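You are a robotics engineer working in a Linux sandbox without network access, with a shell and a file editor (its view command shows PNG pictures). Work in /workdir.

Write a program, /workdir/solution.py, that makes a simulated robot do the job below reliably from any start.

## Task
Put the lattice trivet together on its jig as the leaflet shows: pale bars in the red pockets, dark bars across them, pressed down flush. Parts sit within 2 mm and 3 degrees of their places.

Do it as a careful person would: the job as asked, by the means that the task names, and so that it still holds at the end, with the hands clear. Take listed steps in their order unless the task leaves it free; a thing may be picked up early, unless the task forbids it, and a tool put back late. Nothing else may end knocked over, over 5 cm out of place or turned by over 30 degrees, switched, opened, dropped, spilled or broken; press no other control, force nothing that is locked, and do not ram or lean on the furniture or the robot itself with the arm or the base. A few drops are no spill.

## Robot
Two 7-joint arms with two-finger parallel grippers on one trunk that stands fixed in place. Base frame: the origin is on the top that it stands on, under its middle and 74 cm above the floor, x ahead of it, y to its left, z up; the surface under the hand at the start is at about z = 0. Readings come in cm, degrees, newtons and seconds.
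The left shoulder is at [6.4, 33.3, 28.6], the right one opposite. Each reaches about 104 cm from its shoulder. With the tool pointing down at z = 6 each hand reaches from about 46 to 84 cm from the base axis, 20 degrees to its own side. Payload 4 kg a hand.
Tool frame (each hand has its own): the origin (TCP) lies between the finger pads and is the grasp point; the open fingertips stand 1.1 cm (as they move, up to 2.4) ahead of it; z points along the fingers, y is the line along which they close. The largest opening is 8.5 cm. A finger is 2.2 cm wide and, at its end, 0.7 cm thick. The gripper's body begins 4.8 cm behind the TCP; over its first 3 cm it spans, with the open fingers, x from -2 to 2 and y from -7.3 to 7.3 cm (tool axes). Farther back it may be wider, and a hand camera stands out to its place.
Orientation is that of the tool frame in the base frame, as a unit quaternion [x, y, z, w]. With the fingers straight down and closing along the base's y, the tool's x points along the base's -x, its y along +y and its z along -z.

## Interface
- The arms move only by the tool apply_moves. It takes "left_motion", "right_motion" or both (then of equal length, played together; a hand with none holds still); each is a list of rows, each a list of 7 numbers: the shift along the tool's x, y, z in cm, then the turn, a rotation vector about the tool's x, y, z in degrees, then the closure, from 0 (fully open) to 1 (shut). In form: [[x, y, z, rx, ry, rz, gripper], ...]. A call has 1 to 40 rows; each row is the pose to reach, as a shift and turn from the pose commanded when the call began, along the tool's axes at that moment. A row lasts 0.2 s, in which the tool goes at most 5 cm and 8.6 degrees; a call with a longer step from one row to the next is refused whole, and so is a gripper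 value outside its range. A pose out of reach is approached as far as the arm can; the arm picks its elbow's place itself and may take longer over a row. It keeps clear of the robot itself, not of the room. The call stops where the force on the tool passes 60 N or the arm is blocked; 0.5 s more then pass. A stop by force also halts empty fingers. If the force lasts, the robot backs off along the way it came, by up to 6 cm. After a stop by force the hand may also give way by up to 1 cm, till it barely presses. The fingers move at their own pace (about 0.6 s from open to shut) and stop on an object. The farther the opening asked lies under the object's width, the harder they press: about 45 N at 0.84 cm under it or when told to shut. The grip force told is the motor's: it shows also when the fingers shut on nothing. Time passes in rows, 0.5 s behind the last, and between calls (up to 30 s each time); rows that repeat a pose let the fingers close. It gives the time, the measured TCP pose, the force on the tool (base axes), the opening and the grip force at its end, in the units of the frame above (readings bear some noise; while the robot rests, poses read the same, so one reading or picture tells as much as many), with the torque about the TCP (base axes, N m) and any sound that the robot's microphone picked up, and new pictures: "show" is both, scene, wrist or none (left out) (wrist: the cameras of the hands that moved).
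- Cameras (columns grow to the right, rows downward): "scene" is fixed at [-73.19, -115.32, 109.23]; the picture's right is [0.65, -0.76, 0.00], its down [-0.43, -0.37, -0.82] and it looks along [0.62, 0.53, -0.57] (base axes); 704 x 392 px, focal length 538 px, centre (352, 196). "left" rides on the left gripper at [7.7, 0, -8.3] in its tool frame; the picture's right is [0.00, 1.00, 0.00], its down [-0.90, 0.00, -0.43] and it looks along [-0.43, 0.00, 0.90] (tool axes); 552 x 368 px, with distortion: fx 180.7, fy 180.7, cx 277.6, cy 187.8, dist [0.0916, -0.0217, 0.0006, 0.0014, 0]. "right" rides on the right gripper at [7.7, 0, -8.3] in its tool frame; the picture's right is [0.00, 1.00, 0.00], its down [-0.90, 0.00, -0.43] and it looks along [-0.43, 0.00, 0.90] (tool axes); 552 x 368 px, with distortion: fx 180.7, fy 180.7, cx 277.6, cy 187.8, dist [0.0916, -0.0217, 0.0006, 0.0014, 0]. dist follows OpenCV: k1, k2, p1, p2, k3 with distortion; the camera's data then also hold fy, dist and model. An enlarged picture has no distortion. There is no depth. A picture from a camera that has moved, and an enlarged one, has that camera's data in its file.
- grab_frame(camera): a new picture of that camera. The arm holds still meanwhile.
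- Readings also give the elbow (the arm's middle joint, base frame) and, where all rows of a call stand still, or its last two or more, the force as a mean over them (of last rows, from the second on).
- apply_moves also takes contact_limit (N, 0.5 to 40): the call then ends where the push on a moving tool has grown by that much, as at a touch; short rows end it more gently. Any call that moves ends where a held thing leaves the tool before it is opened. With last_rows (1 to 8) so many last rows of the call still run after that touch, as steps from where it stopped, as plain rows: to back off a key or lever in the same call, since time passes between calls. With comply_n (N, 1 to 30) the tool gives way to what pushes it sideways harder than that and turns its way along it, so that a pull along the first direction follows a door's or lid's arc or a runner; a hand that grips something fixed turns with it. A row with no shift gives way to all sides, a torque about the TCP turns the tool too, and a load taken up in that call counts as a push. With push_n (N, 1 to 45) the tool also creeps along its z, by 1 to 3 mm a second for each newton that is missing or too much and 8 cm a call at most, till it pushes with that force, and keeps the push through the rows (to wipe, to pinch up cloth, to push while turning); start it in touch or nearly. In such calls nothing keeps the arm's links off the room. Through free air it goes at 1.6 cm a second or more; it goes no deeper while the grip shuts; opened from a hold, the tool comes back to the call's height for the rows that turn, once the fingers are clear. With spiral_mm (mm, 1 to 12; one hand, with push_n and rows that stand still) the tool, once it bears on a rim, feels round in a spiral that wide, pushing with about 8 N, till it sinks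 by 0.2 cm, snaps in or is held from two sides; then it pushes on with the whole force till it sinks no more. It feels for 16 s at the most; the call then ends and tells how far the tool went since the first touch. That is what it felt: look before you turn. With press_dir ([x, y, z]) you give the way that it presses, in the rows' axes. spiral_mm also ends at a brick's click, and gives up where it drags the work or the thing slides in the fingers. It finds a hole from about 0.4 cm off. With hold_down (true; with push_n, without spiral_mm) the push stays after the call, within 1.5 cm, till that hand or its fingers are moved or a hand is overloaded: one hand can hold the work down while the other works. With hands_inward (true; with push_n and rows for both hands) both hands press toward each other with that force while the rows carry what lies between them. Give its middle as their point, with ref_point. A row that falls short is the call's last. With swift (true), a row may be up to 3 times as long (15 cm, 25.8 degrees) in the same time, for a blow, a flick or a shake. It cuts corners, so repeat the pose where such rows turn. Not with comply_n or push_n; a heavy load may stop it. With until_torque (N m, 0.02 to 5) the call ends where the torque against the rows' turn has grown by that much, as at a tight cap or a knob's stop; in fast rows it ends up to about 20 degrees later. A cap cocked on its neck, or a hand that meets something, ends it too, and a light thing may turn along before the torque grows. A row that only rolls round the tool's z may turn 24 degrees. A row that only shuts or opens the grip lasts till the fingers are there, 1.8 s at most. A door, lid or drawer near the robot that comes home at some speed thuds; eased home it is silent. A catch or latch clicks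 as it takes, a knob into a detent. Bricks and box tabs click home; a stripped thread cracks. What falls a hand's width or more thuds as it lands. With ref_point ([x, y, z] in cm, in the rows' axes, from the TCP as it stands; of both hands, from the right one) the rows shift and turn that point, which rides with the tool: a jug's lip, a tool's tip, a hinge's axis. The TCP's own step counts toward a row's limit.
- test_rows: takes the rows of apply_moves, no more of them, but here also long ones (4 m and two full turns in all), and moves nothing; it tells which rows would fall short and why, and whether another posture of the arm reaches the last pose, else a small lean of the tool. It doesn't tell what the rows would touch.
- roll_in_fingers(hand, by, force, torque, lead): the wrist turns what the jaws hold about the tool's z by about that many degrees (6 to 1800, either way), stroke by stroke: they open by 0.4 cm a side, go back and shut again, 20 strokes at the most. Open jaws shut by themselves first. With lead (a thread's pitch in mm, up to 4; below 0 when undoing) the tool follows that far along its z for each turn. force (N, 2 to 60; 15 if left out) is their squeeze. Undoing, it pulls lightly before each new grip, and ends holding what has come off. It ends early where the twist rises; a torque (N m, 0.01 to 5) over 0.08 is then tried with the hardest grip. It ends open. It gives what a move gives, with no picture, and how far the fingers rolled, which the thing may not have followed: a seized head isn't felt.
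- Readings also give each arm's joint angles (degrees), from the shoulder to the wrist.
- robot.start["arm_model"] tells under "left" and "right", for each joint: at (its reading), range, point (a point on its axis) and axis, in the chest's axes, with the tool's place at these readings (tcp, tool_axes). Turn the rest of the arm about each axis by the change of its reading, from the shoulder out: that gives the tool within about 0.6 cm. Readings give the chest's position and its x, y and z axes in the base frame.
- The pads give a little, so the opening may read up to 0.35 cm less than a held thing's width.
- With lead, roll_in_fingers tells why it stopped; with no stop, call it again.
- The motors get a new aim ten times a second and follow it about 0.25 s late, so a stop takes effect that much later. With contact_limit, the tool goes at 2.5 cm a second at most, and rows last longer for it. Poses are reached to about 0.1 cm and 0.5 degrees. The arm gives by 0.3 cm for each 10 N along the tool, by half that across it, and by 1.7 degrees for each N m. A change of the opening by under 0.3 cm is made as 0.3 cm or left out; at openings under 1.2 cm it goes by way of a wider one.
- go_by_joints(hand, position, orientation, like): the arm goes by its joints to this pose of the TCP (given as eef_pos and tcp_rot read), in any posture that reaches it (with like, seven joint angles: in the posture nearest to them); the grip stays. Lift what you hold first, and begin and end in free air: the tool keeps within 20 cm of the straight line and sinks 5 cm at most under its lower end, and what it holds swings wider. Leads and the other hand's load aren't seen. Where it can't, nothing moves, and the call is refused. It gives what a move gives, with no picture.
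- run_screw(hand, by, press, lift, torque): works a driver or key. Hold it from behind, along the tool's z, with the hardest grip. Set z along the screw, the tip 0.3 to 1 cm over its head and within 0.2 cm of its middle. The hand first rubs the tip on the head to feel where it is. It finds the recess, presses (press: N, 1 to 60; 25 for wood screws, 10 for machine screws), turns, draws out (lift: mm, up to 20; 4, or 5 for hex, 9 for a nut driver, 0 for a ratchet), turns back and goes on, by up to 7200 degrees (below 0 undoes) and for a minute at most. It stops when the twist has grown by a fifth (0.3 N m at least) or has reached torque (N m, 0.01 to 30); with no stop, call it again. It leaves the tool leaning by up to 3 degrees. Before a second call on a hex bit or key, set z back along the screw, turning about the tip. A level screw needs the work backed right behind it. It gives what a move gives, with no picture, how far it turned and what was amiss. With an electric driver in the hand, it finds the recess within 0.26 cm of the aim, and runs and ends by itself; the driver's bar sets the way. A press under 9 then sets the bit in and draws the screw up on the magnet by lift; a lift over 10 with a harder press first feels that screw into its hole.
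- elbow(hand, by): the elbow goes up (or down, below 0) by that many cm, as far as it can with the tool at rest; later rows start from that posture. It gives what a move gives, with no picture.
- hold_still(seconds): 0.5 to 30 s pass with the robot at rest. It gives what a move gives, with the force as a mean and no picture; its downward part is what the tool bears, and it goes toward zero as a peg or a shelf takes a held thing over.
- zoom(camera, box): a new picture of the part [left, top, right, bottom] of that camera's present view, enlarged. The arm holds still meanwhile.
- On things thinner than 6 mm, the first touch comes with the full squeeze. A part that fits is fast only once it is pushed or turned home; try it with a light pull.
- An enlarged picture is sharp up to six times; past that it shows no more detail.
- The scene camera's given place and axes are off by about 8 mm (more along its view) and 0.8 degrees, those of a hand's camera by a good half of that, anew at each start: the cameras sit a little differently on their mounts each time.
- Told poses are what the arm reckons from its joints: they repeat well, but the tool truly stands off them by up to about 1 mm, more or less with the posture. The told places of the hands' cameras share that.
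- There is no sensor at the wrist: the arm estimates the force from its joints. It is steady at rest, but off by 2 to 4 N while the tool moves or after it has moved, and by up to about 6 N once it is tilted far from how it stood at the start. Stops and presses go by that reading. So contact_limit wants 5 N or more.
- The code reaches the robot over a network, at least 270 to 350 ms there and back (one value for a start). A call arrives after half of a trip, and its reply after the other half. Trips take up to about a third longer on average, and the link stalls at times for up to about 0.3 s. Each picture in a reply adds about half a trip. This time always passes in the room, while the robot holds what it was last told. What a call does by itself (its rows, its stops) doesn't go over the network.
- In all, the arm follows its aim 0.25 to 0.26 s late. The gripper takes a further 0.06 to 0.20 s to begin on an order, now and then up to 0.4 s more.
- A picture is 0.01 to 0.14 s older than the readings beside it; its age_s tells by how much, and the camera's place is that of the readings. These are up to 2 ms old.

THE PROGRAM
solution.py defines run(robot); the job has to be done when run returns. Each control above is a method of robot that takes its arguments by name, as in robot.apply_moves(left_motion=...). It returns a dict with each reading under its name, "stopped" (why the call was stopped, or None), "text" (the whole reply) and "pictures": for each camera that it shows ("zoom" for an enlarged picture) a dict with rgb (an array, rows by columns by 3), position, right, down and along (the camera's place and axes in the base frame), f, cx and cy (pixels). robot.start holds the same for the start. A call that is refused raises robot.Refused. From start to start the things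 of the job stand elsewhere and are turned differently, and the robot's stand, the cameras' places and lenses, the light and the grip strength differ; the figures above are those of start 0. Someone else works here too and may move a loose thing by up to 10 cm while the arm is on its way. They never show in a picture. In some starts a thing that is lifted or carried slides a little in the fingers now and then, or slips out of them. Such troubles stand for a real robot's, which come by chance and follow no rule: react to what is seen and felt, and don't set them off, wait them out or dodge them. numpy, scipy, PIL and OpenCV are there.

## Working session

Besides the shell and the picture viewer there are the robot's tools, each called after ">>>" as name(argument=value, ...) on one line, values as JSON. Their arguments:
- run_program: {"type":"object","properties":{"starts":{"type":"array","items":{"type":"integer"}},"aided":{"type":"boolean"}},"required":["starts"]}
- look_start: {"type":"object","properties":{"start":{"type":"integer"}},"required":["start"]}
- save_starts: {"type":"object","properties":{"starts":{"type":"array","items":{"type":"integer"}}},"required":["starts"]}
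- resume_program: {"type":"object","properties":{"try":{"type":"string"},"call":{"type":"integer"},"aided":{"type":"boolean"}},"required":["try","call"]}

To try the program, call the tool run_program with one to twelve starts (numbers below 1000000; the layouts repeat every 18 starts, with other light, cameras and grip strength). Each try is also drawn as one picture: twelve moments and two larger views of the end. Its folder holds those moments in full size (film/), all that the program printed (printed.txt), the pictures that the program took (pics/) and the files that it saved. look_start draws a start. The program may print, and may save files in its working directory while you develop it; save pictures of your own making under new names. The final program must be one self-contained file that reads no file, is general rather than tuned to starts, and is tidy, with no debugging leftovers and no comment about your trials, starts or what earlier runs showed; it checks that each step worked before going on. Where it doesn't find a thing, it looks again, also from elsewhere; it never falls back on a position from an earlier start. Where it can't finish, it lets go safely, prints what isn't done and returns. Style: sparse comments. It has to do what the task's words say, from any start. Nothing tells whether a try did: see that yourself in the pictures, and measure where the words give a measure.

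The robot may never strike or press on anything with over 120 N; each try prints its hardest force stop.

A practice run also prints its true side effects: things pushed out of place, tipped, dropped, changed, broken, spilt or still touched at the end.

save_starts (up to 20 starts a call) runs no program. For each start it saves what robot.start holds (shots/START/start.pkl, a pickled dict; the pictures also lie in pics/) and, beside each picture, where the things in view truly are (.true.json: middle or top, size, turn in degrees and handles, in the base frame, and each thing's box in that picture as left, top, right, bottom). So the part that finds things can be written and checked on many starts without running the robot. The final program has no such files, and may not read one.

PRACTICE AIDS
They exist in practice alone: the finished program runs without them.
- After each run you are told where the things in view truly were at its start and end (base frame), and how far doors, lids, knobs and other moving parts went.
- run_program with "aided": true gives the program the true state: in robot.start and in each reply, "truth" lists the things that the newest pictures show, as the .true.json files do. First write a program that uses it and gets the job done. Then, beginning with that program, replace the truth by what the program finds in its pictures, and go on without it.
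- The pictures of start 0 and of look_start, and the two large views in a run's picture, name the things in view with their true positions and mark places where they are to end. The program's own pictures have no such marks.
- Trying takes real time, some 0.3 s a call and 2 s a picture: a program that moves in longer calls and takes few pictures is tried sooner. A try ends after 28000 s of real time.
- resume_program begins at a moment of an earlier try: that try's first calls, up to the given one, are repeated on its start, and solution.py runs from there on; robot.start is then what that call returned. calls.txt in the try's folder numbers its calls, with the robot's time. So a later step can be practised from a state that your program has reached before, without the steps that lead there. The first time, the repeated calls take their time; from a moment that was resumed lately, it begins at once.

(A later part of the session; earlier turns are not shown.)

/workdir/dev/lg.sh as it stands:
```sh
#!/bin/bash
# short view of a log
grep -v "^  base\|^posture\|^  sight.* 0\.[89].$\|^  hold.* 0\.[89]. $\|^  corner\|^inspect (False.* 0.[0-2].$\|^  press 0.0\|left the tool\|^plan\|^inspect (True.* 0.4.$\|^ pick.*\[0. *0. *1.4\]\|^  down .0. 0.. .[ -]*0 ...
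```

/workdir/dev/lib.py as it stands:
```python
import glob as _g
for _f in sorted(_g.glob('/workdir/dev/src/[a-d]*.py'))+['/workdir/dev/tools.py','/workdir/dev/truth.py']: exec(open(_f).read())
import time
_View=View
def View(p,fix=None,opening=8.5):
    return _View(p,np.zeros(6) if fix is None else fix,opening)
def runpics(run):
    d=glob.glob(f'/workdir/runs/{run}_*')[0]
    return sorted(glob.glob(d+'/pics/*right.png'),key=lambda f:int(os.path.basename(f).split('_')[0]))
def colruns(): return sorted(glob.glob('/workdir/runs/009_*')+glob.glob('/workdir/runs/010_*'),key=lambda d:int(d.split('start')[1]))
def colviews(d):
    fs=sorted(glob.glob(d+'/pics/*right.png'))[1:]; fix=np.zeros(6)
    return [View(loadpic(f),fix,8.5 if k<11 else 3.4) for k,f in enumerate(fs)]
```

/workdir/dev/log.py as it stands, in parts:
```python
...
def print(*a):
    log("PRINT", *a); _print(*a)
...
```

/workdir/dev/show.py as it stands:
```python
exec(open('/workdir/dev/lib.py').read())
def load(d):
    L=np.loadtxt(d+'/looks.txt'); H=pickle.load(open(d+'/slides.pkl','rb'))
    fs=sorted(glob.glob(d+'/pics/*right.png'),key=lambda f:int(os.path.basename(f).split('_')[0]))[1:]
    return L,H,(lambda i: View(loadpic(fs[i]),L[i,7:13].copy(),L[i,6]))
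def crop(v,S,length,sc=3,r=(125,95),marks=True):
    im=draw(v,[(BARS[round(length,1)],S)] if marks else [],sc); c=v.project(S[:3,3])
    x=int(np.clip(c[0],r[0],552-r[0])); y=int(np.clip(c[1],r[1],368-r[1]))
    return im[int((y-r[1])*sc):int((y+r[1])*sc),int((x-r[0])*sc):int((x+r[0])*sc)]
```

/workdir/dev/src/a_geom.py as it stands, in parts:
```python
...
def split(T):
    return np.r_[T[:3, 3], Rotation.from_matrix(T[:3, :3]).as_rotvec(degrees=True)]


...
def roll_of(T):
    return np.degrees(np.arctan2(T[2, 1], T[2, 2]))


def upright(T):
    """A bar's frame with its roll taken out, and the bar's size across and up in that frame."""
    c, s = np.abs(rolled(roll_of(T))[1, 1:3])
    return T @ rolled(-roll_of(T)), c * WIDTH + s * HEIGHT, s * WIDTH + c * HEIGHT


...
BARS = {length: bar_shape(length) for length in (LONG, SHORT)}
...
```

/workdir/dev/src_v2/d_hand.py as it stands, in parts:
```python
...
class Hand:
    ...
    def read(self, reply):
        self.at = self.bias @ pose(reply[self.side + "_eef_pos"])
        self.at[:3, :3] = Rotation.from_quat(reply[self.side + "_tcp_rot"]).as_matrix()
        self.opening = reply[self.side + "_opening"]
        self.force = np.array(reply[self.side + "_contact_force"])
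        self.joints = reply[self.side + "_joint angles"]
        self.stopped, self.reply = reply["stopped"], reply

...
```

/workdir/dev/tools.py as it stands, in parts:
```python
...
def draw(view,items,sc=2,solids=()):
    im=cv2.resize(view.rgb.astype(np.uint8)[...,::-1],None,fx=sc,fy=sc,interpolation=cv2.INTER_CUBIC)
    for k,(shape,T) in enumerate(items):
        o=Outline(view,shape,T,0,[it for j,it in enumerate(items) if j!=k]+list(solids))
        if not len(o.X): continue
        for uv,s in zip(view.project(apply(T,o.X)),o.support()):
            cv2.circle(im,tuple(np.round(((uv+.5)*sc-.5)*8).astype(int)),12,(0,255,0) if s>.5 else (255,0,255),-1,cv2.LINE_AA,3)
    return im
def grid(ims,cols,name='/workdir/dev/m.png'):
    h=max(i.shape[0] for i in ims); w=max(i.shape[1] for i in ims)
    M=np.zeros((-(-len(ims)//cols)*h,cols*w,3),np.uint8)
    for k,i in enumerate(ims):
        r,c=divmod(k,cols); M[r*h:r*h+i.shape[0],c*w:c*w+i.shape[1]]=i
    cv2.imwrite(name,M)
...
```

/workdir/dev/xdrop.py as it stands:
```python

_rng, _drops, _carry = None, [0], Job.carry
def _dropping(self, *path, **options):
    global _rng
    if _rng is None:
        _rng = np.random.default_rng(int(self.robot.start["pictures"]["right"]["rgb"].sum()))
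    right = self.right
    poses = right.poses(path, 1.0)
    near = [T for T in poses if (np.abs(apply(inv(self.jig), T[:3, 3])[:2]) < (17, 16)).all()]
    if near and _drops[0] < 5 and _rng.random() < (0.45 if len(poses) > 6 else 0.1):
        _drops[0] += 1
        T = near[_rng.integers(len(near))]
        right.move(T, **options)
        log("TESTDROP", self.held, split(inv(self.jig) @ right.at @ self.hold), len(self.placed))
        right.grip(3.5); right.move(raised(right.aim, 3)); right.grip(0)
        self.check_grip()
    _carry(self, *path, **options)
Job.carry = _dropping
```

```bash
cd /workdir; echo == 57; dev/lg.sh runs/023_start57 150 | tail -n +3 | sed 's/^\(bars[^a-z]*\).*\(long pale[^s]*\)$/\1\2/' | head -90; echo == 64; grep -B8 "left hand missed" runs/023_start64/log.txt | sed 's/  */ /g' | cut -c1-220
```

```text
== 57
TESTDROP long pale bar [14.76 7.36 4.22 0.09 -0. -0.24] 0
PRINT Setback: the long pale bar slipped from the fingers
bars [26. -7. 12.] 8 0 long pale[25.7 -7.3 3.7 89.7]0
 pick long pale bar [25.65 -7.26 3.69 -5.98 6. 89.68] 0.14 [-4.2 0. 1.4] 3.40
TESTDROP long pale bar [11.29 6.15 5.24 0.24 5.93 -0.15] 0
PRINT Setback: the long pale bar slipped from the fingers
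bars [27. -15. 14.] 8 0 long pale[29.7 -10.9 4.4 97.5]-179
 pick long pale bar [29.68 -10.87 4.4 -1.5 1.32 97.47] -179.34 [0. 0. 1.42] 3.42
 hold [-0.12 -0. -0.38 0.02 -0.19 0.01] 0.96 MOVED
TESTDROP long pale bar [2.64 1.67 5.43 0.12 -0.1 0.1 ] 0
PRINT Setback: the long pale bar slipped from the fingers
bars [31. -19. 14.] 8 0 long pale[31.8 -19.3 4. 100.4]92
 pick long pale bar [31.84 -19.27 4. 1.72 -1.43 100.39] 92.48 [0. 0. 1.08] 3.86
TESTDROP long pale bar [9.85 0.21 8.94 89.99 1.08 1.85] 0
PRINT Setback: the long pale bar slipped from the fingers
bars [33. -12. 17.] 8 0 long pale[35.4 5. 2.3 72.5]-0 short pale[27.7 2. 2.3 90. ]-0 short pale[28.5 1.2 3.9 90.1]-180
 hold [0.01 0. 0.1 0.03 7.87 0.09] 0.96 MOVED
 down [0. 0.] [0.21 -0.54 1.74 -0.61 0.44 0.21] [-0.2 2.5 -0.5]
PRINT Setback: something is in the long pale bar's way
 set down [0.08 0.09 -0.8 -0.15 0.47 0.08] [37.05 -41.02 2.33 0.06 0. 0.08]
bars [37. -41. 2.] 8 0 long pale[37. -41.1 2.3 0.1]0 long dark[31. -38.2 2.3 2.4]180 short dark[31. -44. 2.3 -1.2]-180 short dark[31. -49. 2.3 0.2]-18
 pick long pale bar [37.04 -41.08 2.3 0. 0. 0.06] 0.00 [7.5 0. 1.4] 3.40
TESTDROP long pale bar [0.12 2.18 3.46 0.39 -0.24 -0.15] 0
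PRINT Setback: the long pale bar slipped from the fingers
bars [31. -15. 11.] 8 0 long pale[32.6 -22. 5.3 85.1]81
inspect (False, 2.1) [0.04, 0.04, 0.27] 0.33
inspect (False, -2.1) [0.02, 0.12, 0.26] 0.31
 pick long pale bar [32.59 -21.95 5.28 -4.34 4.72 85.06] 81.42 [0. 0. 1.25] 3.99
 hold [-0.26 -0.01 -0.45 -0.25 0.43 0.09] 0.94 MOVED
 hold [-0.06 0.01 0.03 0.19 9.09 -0.01] 0.97 MOVED
PRINT Setback: something is in the long pale bar's way
 set down [-0.17 -0.02 0.16 -0.04 0.01 0.05] [37.05 -41.09 2.34 0.47 0.01 0.07]
bars [37. -41. 2.] 8 0 long pale[37. -41.1 2.3 0.1]0 long dark[31. -38.1 2.3 3.3]180 short dark[31. -44.1 2.3 177.6]-180 long dark[31. -54.3 2.3 0.2]-
 pick long pale bar [36.97 -41.09 2.3 0. -0. 0.14] 0.00 [4.2 0. 1.4] 2.50
PRINT Setback: the long pale bar slipped from the fingers
bars [41. -41. 9.] 8 0 long dark[31. -54.3 2.3 0.2]-180 long pale[37.7 -41. 2.3 0.4]-0 long dark[31. -38.1 2.3 3.4]-180 short dark[31. -44.1 2.3 177.6
 pick long pale bar [37.66 -41. 2.3 -0. 0. 0.44] -0.00 [4.2 0. 1.4] 2.50
 hold [0.03 0.01 0.63 -0.08 8.45 -0.07] 0.95 MOVED
 hold [0.09 -0. 0.78 0.09 8.61 0.05] 0.95 MOVED
PRINT Setback: the bar has slid in the fingers
 set down [0.01 -0.02 -0.1 -0.02 -0.14 -0.03] [37.04 -41.08 2.34 0.04 0.01 0.06]
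bars [37. -41. 2.] 8 0 long pale[37.1 -41.1 2.3 0.2]0 long dark[31. -38.1 2.3 3.3]-180 short dark[31. -44.1 2.3 177.6]180 long dark[31. -54.2 2.3 -0. 
 pick long pale bar [37.1 -41.07 2.3 -0. -0. 0.19] 0.00 [4.2 0. 1.4] 2.50
 hold [-0. 0.01 0.56 0.01 7.34 -0.04] 0.96 MOVED
 hold [0.06 -0.01 0.74 0.02 8.34 0.01] 0.96 MOVED
PRINT Setback: the bar has slid in the fingers
 set down [0.05 -0.04 -0.04 0.11 -0.04 -0.13] [37.03 -41.07 2.34 0.04 0.02 0.06]
bars [37. -41. 2.] 8 0 long pale[37.2 -41.1 2.3 0.4]-0 long dark[31. -38.1 2.3 3.3]180 short dark[31. -44.1 2.3 177.6]180 long dark[31. -54.2 2.3 0.2]
 pick long pale bar [37.18 -41.07 2.3 -0. -0. 0.4 ] -0.00 [4.2 0. 1.4] 2.50
 hold [0.06 0.01 0.64 -0.05 8.25 -0.07] 0.97 MOVED
 hold [0.07 -0.01 0.74 0.14 9.1 0.1 ] 0.96 MOVED
PRINT Setback: the bar has slid in the fingers
 set down [-0.12 -0.03 -0.13 0.31 0.05 0.08] [37.04 -41.08 2.33 0.12 0.02 0.07]
bars [37. -41. 2.] 8 0 long pale[37. -41. 2.3 0. ]0 long dark[31. -38.1 2.3 3.3]180 short dark[31. -44.1 2.3 177.6]180 long dark[31. -54.2 2.3 0.1]180
 pick long pale bar [36.98 -41.02 2.3 0. 0. 0.02] 0.00 [4.2 0. 1.4] 2.50
 hold [0.15 0.01 0.61 0.02 7.27 -0.08] 0.93 MOVED
PRINT Setback: something is in the long pale bar's way
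 set down [0.1 -0.08 -0.11 0.46 0.32 -0.25] [37.02 -41.07 2.34 0.03 0.02 0.1 ]
bars [37. -41. 2.] 8 0 long pale[37. -41. 2.3 0.5]-0 long dark[31. -38.1 2.3 3.3]-180 short dark[31. -44.1 2.3 177.5]180 long dark[31. -54.2 2.3 -0. ]
 pick long pale bar [36.97 -41.05 2.3 0. -0. 0.46] -0.00 [4.2 0. 1.4] 2.50
 hold [0.03 0.01 0.52 -0.09 6.91 -0.1 ] 0.95 MOVED
 hold [0.04 0.01 0.7 -0.02 8.87 -0.01] 0.95 MOVED
PRINT Setback: the bar has slid in the fingers
 set down [-0.11 0.09 -0.04 -0.13 -0.24 -0.01] [37.05 -41.07 2.35 -0.1 0.03 0.11]
bars [37. -41. 2.] 9 0 long pale[37. -41.1 2.3 0.2]-0 long dark[31. -38.1 2.3 3.3]-180 short dark[31. -44.1 2.3 177.5]180 long dark[31. -54.2 2.3 0.1]
 sight [-0.05 0.1 -0. 0. 0. -0.11] 0.73
 sight [0.01 -0.01 0. 0. 0. -0.01] 0.69
 hold [-0.02 -0. -0.32 -179.86 0.11 -1.19] 0.94 MOVED
 pick long pale bar [37.03 -41.15 2.3 0. -0. 0.21] -0.00 [4.2 0. 1.4] 2.50
 pick short pale bar [28.45 1.25 3.9 -0. 0. 90.05] -180.00 [0. 7. 1.4] 3.40
 sight [0.57 -0.66 -0. -0. -0.01 0.1 ] 0.79
 sight [0.7 -0.12 0. -0. 0.01 -0.21] 0.56
PRINT Setback: the fingers shut on no bar
bars [28. 3. 4.] 6 2 short pale[27.7 2. 2.3 90. ]0
 pick short pale bar [27.68 1.95 2.3 -0. -0. 89.97] 0.00 [4.2 0. 1.4] 3.40
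 hold [-0.05 -0.01 -0.38 -0.17 -3.45 0.07] 0.95 MOVED
 down [-0.06 0. ] [-0. -0.02 0.07 0.11 -0.2 -0.07] [4.4 2.1 1. ]
PRINT The trivet is put together.
== 64
inspect (False, -6.3) [0.03, 0.14, 0.36] 0.13
posture [16.6, 21.0, -20.3, 114.4, 10.6, 66.8, 2.2]
plan 16.40 [9.52 9.41 2.78] (array([ 0., -0., 0.]), np.float64(92.91943766994223)) twist 7.09
 pick long pale bar [ 9.73 5.21 0.7 -0. 0. 92.92] -90.00 [4.2 0. 1. ] 3.80
 sight [-0.05 0. 0.08 0. 0.3 -0. ] 0.98
 sight [ 0.93 0. -0.29 0. -0.17 0. ] 0.76
 hold [-0.03 -0. -0. 0. -0. 0.06] 0.82 
 hold [-0.01 -0.02 -0.01 0.01 0.03 0.02] 0.84 
PRINT Setback: the left hand missed the bar
```

```bash
cd /workdir; grep -A12 "left hand missed" runs/023_start64/log.txt | grep -v "inspect\|posture" | sed 's/  */ /g' | cut -c1-200; python - <<'E'
exec(open('/workdir/dev/show.py').read())
d='runs/023_start64'; L,H,V=load(d)
k=[k for k,h in enumerate(H) if h[4] and np.linalg.norm(h[3][:2,3]-(9.7,5.2))<1.5][0]
ims=[]
for h in H[k:k+4]:
    i,length,T,S,n=h; print(i,L[i,:7],split(upright(S)[0]),roll_of(S))
    ims.append(draw(V(i),[(BARS[round(length,1)],S)],2)[0:660,350:750])
grid(ims,4); m=cv2.imread('dev/m.png'); cv2.imwrite('dev/m.png',cv2.resize(m,None,fx=.8,fy=.8,interpolation=cv2.INTER_AREA))
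E
```

```text
PRINT Setback: the left hand missed the bar
 set down [ 0.06 -0.05 -0.76 0.23 -0.16 0.15] [ 31.9 -41.01 2.13 -90. -0.01 0.05]
bars [ 32. -41. 2.] 7 1 long pale[ 36.1 -41.1 2.1 -0.2]-90 short dark[ 25.9 -43.7 2.3 0.1]-180 long dark[ 25.9 -38.3 2.3 1.6]-180 long dark[ 25.9 -54.2 2.3 0.1]180 short dark[ 25.9 -48.9 2.3 0.1]-180
plan 19.01 [ 38.21 -41.08 4.18] (array([-0., 0., 0.]), np.float64(-0.22204450567104808)) twist 13.52
 pick long pale bar [ 36.11 -41.07 2.1 0. 0. -0.22] -90.00 [2.1 0. 1. ] 3.80
 sight [-0.05 -0. 0.04 0. 0.06 0. ] 0.96
 sight [-0.01 -0. -0.02 0. 0.04 0. ] 0.95
20 [  9.547   9.494   9.809 123.92  130.394  -0.18    3.76 ] [ 9.649  5.155  0.7    0.    -0.    92.615] -89.99999922516999
21 [  9.453   9.43    4.529 123.92  130.394  -0.18    3.76 ] [ 9.902  6.093  0.7   -0.004  0.004 92.782] -89.99977878235059
22 [  9.735  10.379   9.307 123.999 130.477   0.      1.8  ] [ 9.951  6.119  7.176  0.065 -0.062 92.808] -89.96359999282534
23 [  33.109  -13.672   13.357 -100.495  100.649   42.078    1.8  ] [ 33.123  -9.132  14.891  35.427  35.241 -85.165] -90.15530681361821
```

View /workdir/dev/m.png

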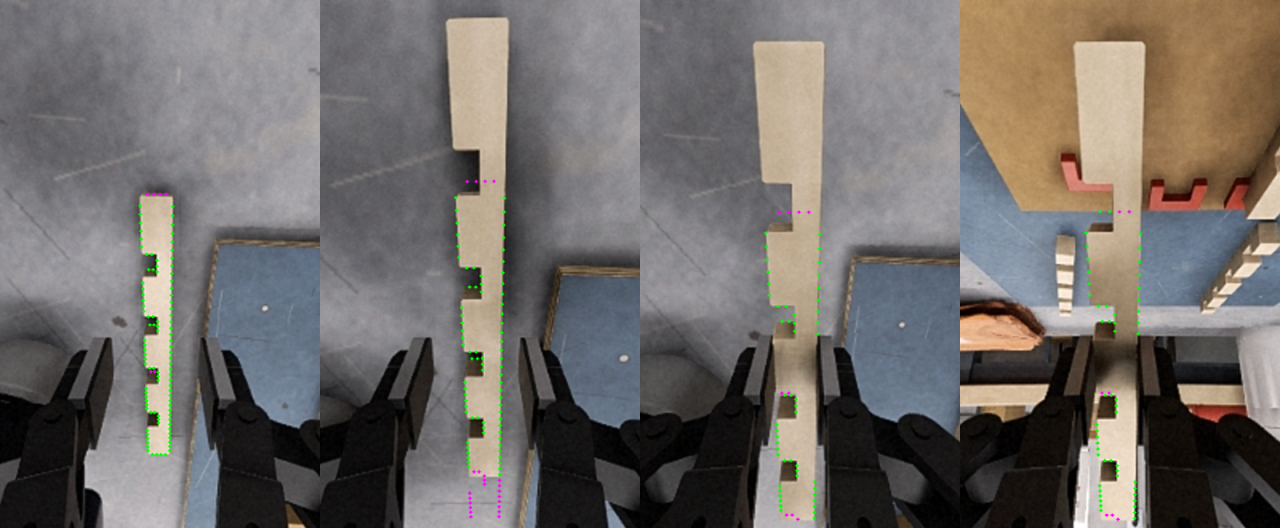

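```bash
cd /workdir && wc -l dev/src/*.py dev/log.py dev/xdrop.py && cat dev/src/a_geom.py dev/src/b_view.py
```

```text
  161 dev/src/a_geom.py
  176 dev/src/b_view.py
  213 dev/src/c_find.py
  122 dev/src/d_hand.py
  594 dev/src/e_job.py
   42 dev/log.py
   18 dev/xdrop.py
 1326 total
"""Builds the lattice trivet on its jig. Lengths are in cm, angles in degrees, poses are 4x4 matrices."""
import cv2
import numpy as np
from scipy.spatial.transform import Rotation

LONG, SHORT, WIDTH, HEIGHT, NOTCH = 20.4, 17.2, 1.4, 1.8, 1.45
ROWS = (-6.3, -2.1, 2.1, 6.3)
PLATE, RIM, BOARD = 1.6, 0.5, 1.4
TIP = 2.38
SPAN = 8.5
SHOULDER = (6.4, 33.3)


def pose(p=(0, 0, 0), turn=(0, 0, 0)):
    T = np.eye(4)
    T[:3, :3] = cv2.Rodrigues(np.radians(np.asarray(turn, float)))[0]
    T[:3, 3] = p
    return T


def split(T):
    return np.r_[T[:3, 3], Rotation.from_matrix(T[:3, :3]).as_rotvec(degrees=True)]


def nudge(T, d):
    return T @ pose(d[:3], d[3:6])


def inv(T):
    return np.linalg.inv(T)


def apply(T, X):
    return np.asarray(X, float) @ T[:3, :3].T + T[:3, 3]


def heading(T):
    return np.degrees(np.arctan2(T[1, 0], T[0, 0]))


def wrap(angle):
    return (angle + 180) % 360 - 180


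def flat(p, yaw):
    return pose(p, (0, 0, yaw))


def rolled(angle):
    return pose(turn=(angle, 0, 0))


def downward(p, yaw):
    return flat(p, yaw) @ rolled(180)


def raised(T, dz):
    return pose((0, 0, dz)) @ T


def roll_of(T):
    return np.degrees(np.arctan2(T[2, 1], T[2, 2]))


def upright(T):
    """A bar's frame with its roll taken out, and the bar's size across and up in that frame."""
    c, s = np.abs(rolled(roll_of(T))[1, 1:3])
    return T @ rolled(-roll_of(T)), c * WIDTH + s * HEIGHT, s * WIDTH + c * HEIGHT


def squared(T):
    """The bar rolled till one of its faces looks up."""
    return T @ rolled(90 * round(roll_of(T) / 90) - roll_of(T))


MOUNT = pose((7.7, 0, -8.37)) @ pose(turn=(0, -25.53, 0)) @ pose(turn=(0, 0, 90))


class Shape:
    """Prisms given by counter-clockwise outlines: sample points on their edges, and boxes that fill them."""

    def __init__(self, boxes):
        self.boxes = np.array(boxes, float)
        self.edges = np.zeros((0, 4, 3))

    def edge(self, a, b, n1, n2, spacing):
        a, b = np.array(a, float), np.array(b, float)
        length = np.linalg.norm(b - a)
        n = max(1, round(length / spacing))
        rows = [(a + (b - a) * (k + 1) / (n + 1), (b - a) / length, n1, n2) for k in range(n)]
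        self.edges = np.concatenate([self.edges, rows])

    def holds(self, T, X, margin):
        """Which of the points lie within the margin of this shape, placed at T."""
        X = apply(inv(T), X)[:, None]
        return ((X > self.boxes[:, 0] - margin) & (X < self.boxes[:, 1] + margin)).all(2).any(1)


def bar_shape(length):
    """x along the bar, notches towards +z, origin in its middle."""
    x, y, z = length / 2, WIDTH / 2, HEIGHT / 2
    cuts = [-x] + [r + s * NOTCH / 2 for r in ROWS for s in (-1, 1)] + [x]
    teeth = list(zip(cuts[::2], cuts[1::2]))
    shape = Shape([[(-x, -y, -z), (x, y, 0)]] + [[(a, -y, -0.1), (b, y, z)] for a, b in teeth])
    outline = [(-x, -z), (x, -z)]
    for a, b in teeth[::-1]:
        outline += [(b, 0)] * (b < x) + [(b, z), (a, z)] + [(a, 0)] * (a > -x)
    outline = np.array(outline, float)
    sides = np.roll(outline, -1, 0) - outline
    normals = np.c_[sides[:, 1], 0 * sides[:, 0], -sides[:, 0]] / np.linalg.norm(sides, axis=1)[:, None]
    for k, (a, d) in enumerate(zip(outline, sides)):
        for s in (-1, 1):
            shape.edge((a[0], s * y, a[1]), (a[0] + d[0], s * y, a[1] + d[1]), (0, s, 0), normals[k], 0.5)
        if a[1] != 0:
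            shape.edge((a[0], -y, a[1]), (a[0], y, a[1]), normals[k - 1], normals[k], 0.3)
    return shape


def jig_shape():
    """x along the pale bars, origin in the middle of the plate's top."""
    shape = Shape([[(-11.8, -11, -PLATE), (11.8, 11, 0)]])
    outlines = [([(-11.8, -11), (11.8, -11), (11.8, 11), (-11.8, 11)], 0, 0.8)]
    for row in ROWS:
        end = slot_length(row) / 2
        tip, inner, back = end - 1.05, end + 0.05, end + 0.85
        for s in (-1, 1):
            c = [(tip, -1.4), (back, -1.4), (back, 1.4), (tip, 1.4), (tip, .75), (inner, .75), (inner, -.75), (tip, -.75)]
            outlines.append(([(s * a, row + s * b) for a, b in c], RIM, 0.45))
            for i, j in ((0, 6), (4, 2), (5, 1)):
                corners = np.array([outlines[-1][0][i] + (0,), outlines[-1][0][j] + (RIM,)])
                shape.boxes = np.concatenate([shape.boxes, [np.sort(corners, 0)]])
    for outline, z, spacing in outlines:
        for a, b in zip(outline, outline[1:] + outline[:1]):
            normal = np.array([b[1] - a[1], a[0] - b[0], 0])
            shape.edge(a + (z,), b + (z,), (0, 0, 1), normal / np.linalg.norm(normal), spacing)
    return shape


def slot_length(row):
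    return LONG if abs(row) < 4 else SHORT


def pale_shape():
    """The four pale bars in their pockets, in the jig's frame."""
    shape = Shape(np.concatenate([BARS[slot_length(row)].boxes + (0, row, HEIGHT / 2) for row in ROWS]))
    shape.edges = np.concatenate([BARS[slot_length(row)].edges + np.outer((1, 0, 0, 0), (0, row, HEIGHT / 2)) for row in ROWS])
    return shape


BARS = {length: bar_shape(length) for length in (LONG, SHORT)}
JIG, PALE = jig_shape(), pale_shape()
GROUND = Shape([[(-200, -200, -9), (200, 200, -PLATE - BOARD)], [(-35, -19, -9), (35, 15, -PLATE)],
                [(-12.7, -7.2, -9), (12.7, 3.2, -0.8)], [(-5.2, -11.9, -9), (5.2, 11.9, -0.8)]])
SLOTS = [(dark, row) for dark in (False, True) for row in (2.1, -2.1, 6.3, -6.3)]
FLIPS = (pose(), pose(turn=(0, 0, 180)))


def slot_pose(dark, row):
    if dark:
        return flat((row, 0, HEIGHT / 2), 90) @ rolled(180)
    return pose((0, row, HEIGHT / 2))


class View:
    """A hand camera's picture. `fix` is the camera's offset on its mount, shared by all its pictures."""

    def __init__(self, picture, fix, opening):
        self.rgb = picture["rgb"].astype(np.float32)
        self.f, self.centre, self.dist = picture["f"], np.array([picture["cx"], picture["cy"]]) - 0.5, picture["dist"]
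        self.told = pose(picture["position"])
        axes = np.array([picture["right"], picture["down"], picture["along"]]).T
        self.told[:3, :3] = Rotation.from_matrix(axes).as_matrix()
        self.fix, self.tool = fix, self.told @ inv(MOUNT)
        w = opening / 2
        jaw = np.array([[(-1.25, w - 0.05, -3), (1.25, w + 1.1, 2.5)], [(-1.6, w - 0.05, -5), (1.6, 7.5, -1.7)],
                        [(-2.4, w - 0.05, -9), (2.4, 7.5, -3.2)]])
        self.gripper = Shape([*jaw, *np.sort(jaw * (1, -1, 1), 1), [(-2.4, -7.5, -9), (0.9, 7.5, -4.6)]])
        mix = np.array([[1, 1, 1], [2.4, 0, -2.4], [1.5, -3, 1.5]], np.float32) / 3
        self.opponent = cv2.transform(self.rgb, mix)

    def camera(self):
        return nudge(self.told, self.fix)

    def project(self, X, camera=None):
        C = self.camera() if camera is None else camera
        c = (X - C[:3, 3]) @ C[:3, :3]
        depth = np.maximum(c[..., 2], 1e-3)
        x, y = c[..., 0] / depth, c[..., 1] / depth
        r2 = x * x + y * y
        k1, k2, p1, p2, k3 = self.dist
        k = np.where(r2 < 3, 1 + r2 * (k1 + r2 * (k2 + r2 * k3)), 3)
        r2 = np.minimum(r2, 3)
        x, y = x * k + np.clip(2 * p1 * x * y + p2 * (r2 + 2 * x * x), -1, 1), \
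            y * k + np.clip(p1 * (r2 + 2 * y * y) + 2 * p2 * x * y, -1, 1)
        return np.clip(np.stack([x, y], -1) * self.f + self.centre, -9999, 9999)

    def inside(self, uv, margin=2):
        return ((uv > margin) & (uv < np.array(self.rgb.shape[1::-1]) - 1 - margin)).all(-1)

    def clear(self, solids=()):
        """A mask of the pixels that the gripper and these solids leave free."""
        mask = np.ones(self.rgb.shape[:2], np.float32)
        for shape, T in [*solids, (self.gripper, self.tool)]:
            for box in shape.boxes:
                uv = self.project(apply(T, np.stack(np.meshgrid(*np.linspace(*box, 4).T), -1).reshape(-1, 3)))
                uv = uv[self.inside(uv, -150)]
                if len(uv):
                    cv2.fillConvexPoly(mask, cv2.convexHull(uv.astype(np.int32)), 0)
        return mask

    def hidden(self, X, solids):
        eye, out = self.camera()[:3, 3], np.zeros(len(X), bool)
        for shape, T in [*solids, (self.gripper, self.tool)]:
            back = inv(T)
            start = apply(back, X)[:, None]
            ray = apply(back, eye) - start + 1e-9
            a, b = (shape.boxes[:, 0] + 0.01 - start) / ray, (shape.boxes[:, 1] - 0.01 - start) / ray
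            enter, leave = np.minimum(a, b).max(2), np.maximum(a, b).min(2)
            out |= ((enter < leave) & (leave > 0) & (enter < 1)).any(1)
        return out


def sample(image, uv):
    shape = uv.shape[:-1]
    grid = uv.reshape(shape[0], -1, 2).astype(np.float32)
    return cv2.remap(image, grid, None, cv2.INTER_LINEAR, borderMode=cv2.BORDER_REPLICATE).reshape(shape + image.shape[2:])


class Outline:
    """The points of a shape's outline that a view should show, and the picture's edges found next to them."""

    def __init__(self, view, shape, T, reach, solids=(), creases=False):
        self.view = view
        eye = apply(inv(T), view.camera()[:3, 3])
        X, along, n1, n2 = shape.edges.transpose(1, 0, 2)
        ray = eye - X
        distance = np.linalg.norm(ray, axis=1)
        f1, f2 = (ray * n1).sum(1) / distance, (ray * n2).sum(1) / distance
        keep = (np.maximum(f1, f2) > 0.02) & ((np.minimum(f1, f2) <= 0.02) | creases)
        keep &= (abs(along[:, 0]) > 0.5) | (abs(np.where(abs(n1[:, 0]) < 0.5, f1, f2)) > 0.15)
        if shape is JIG:
            keep &= f1 > f2
        keep &= view.inside(view.project(apply(T, X)), 4)
        out = np.cross(along, ray)
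        out *= (np.sign((out * (n1 + n2)).sum(1)) / np.linalg.norm(out, axis=1))[:, None]
        for margin, others in ((0.04, [(shape, T)]), (0.2, solids), (-0.12, solids)):
            keep[keep] = ~view.hidden(apply(T, (X + margin * out)[keep]), others)
        self.X = X = X[keep]
        self.uv, self.normal, self.weight, self.miss = np.zeros((0, 2)), np.zeros((0, 2)), np.zeros(0), np.zeros(0)
        if not keep.any():
            return
        uv, ahead, beside = (view.project(apply(T, X + 0.02 * d)) for d in (0, along[keep], out[keep]))
        t = ahead - uv
        t /= np.linalg.norm(t, axis=1)[:, None] + 1e-9
        n = t[:, ::-1] * (1, -1)
        scale = ((beside - uv) * n).sum(1) / 0.02
        self.normal = n = n * np.sign(scale)[:, None]
        self.scale = np.abs(scale) + 1e-6
        radius = np.maximum(reach * self.scale, 1.5)[:, None]
        s = np.arange(-np.ceil(radius.max()) - 3, np.ceil(radius.max()) + 3.1, 0.5)
        strip = uv[:, None, None] + n[:, None, None] * s[:, None, None] + t[:, None, None] * np.array([[-1.3], [0], [1.3]])
        profile = sample(view.opponent, strip).mean(2)
        change = np.linalg.norm(profile[:, 2:] - profile[:, :-2], axis=2)
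        s, i = s[1:-1], np.arange(len(X))
        peaks = (change >= np.roll(change, 1, 1)) & (change >= np.roll(change, -1, 1)) & (np.abs(s) <= radius)
        merit = np.sqrt(change) * peaks * (1 - 0.5 * (s / radius) ** 2)
        k = np.clip(merit.argmax(1), 3, len(s) - 4)
        near = k[:, None] + np.arange(-3, 4)
        mass = np.maximum(change[i[:, None], near] - 0.6 * change[i, k][:, None], 0) + 1e-9
        self.miss = (mass * s[near]).sum(1) / mass.sum(1)
        self.uv = uv + n * self.miss[:, None]
        contrast = change[i, k] / (profile[i, k + 1, 0] + 60)
        self.weight = np.clip((contrast - 0.02) / 0.03, 0, 1) * (merit.max(1) > 0)

    def residuals(self, T, camera=None):
        return ((self.view.project(apply(T, self.X), camera) - self.uv) * self.normal).sum(1)

    def support(self):
        return self.weight * np.exp(-0.5 * (self.miss / 0.8) ** 2)


def solve(residuals, outlines, x, sigma, reach, trust=1.0):
    """Robust Gauss-Newton steps; the unknowns x have a zero-mean prior of width sigma."""
    sigma = np.asarray(sigma, float)
    spread = max(0.5, 0.3 * reach * np.median(np.concatenate([o.scale for o in outlines])))
    weight = np.concatenate([o.weight for o in outlines]) * trust / max(spread, 1.0) ** 2
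    r = np.concatenate(residuals(x))
    J = np.array([(np.concatenate(residuals(x + 1e-4 * e)) - r) / 1e-4 for e in np.eye(len(x))]).T
    step = np.zeros(len(x))
    for width in (3 * spread, spread, spread, spread):
        w = weight / (1 + ((r + J @ step) / width) ** 2)
        step = -np.linalg.solve((J.T * w) @ J + np.diag(sigma ** -2.0), (J.T * w) @ r + x / sigma ** 2)
    return x + step


def fit(views, shape, T, sigma, reaches, solids=()):
    """Moves T, within sigma along and about its upright axes, till the shape's outline lies on the pictures' edges."""
    U, roll, d = upright(T)[0], rolled(roll_of(T)), np.zeros(6)
    for reach in reaches:
        found = [o for o in (Outline(v, shape, nudge(U, d) @ roll, reach, solids) for v in views) if len(o.X)]
        if found:
            d = solve(lambda x: [o.residuals(nudge(U, x) @ roll) for o in found], found, d, sigma, reach)
    return nudge(U, d) @ roll


def support(views, shape, T, solids=()):
    """The share of the shape's outline that the pictures show at T."""
    votes = np.concatenate([Outline(v, shape, T, 0, solids).support() for v in views])
    return votes.sum() / max(len(votes), 20)


def evidence(views, shape, T, solids=()):
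    """Edges seen minus edges missed, inner ones included: tells which way up a bar is."""
    return sum((Outline(v, shape, T, 0, solids, True).support() - 0.5).sum() for v in views)


def calibrate(views, jig):
    """Finds the camera's offset on its mount, and the jig, from views of the jig."""
    fix, best = views[0].fix, (0, jig, np.zeros(6))
    sigma = [0.5, 0.5, 1.2] + [0.7] * 3 + [2, 2, 0.05, 0.03, 0.03, 5]
    for depth in (0, 1.5, -1.5, 3, -3):
        x = np.zeros(12)
        x[2] = depth
        for reach in (2, 1.5, 1, 1, 0.6, 0.6, 0.4, 0.25, 0.15, 0.1, 0.1):
            fix[:] = x[:6]
            found = [o for o in (Outline(v, JIG, nudge(jig, x[6:]), reach) for v in views) if len(o.X)]
            if found:
                x = solve(lambda y: [o.residuals(nudge(jig, y[6:]), nudge(o.view.told, y)) for o in found],
                          found, x, sigma, reach, 0.3)
        fix[:] = x[:6]
        score = support(views, JIG, nudge(jig, x[6:]))
        if score > best[0]:
            best = score, nudge(jig, x[6:]), x[:6]
        if score > 0.85:
            break
    fix[:] = best[2]
    return best[:2]
```

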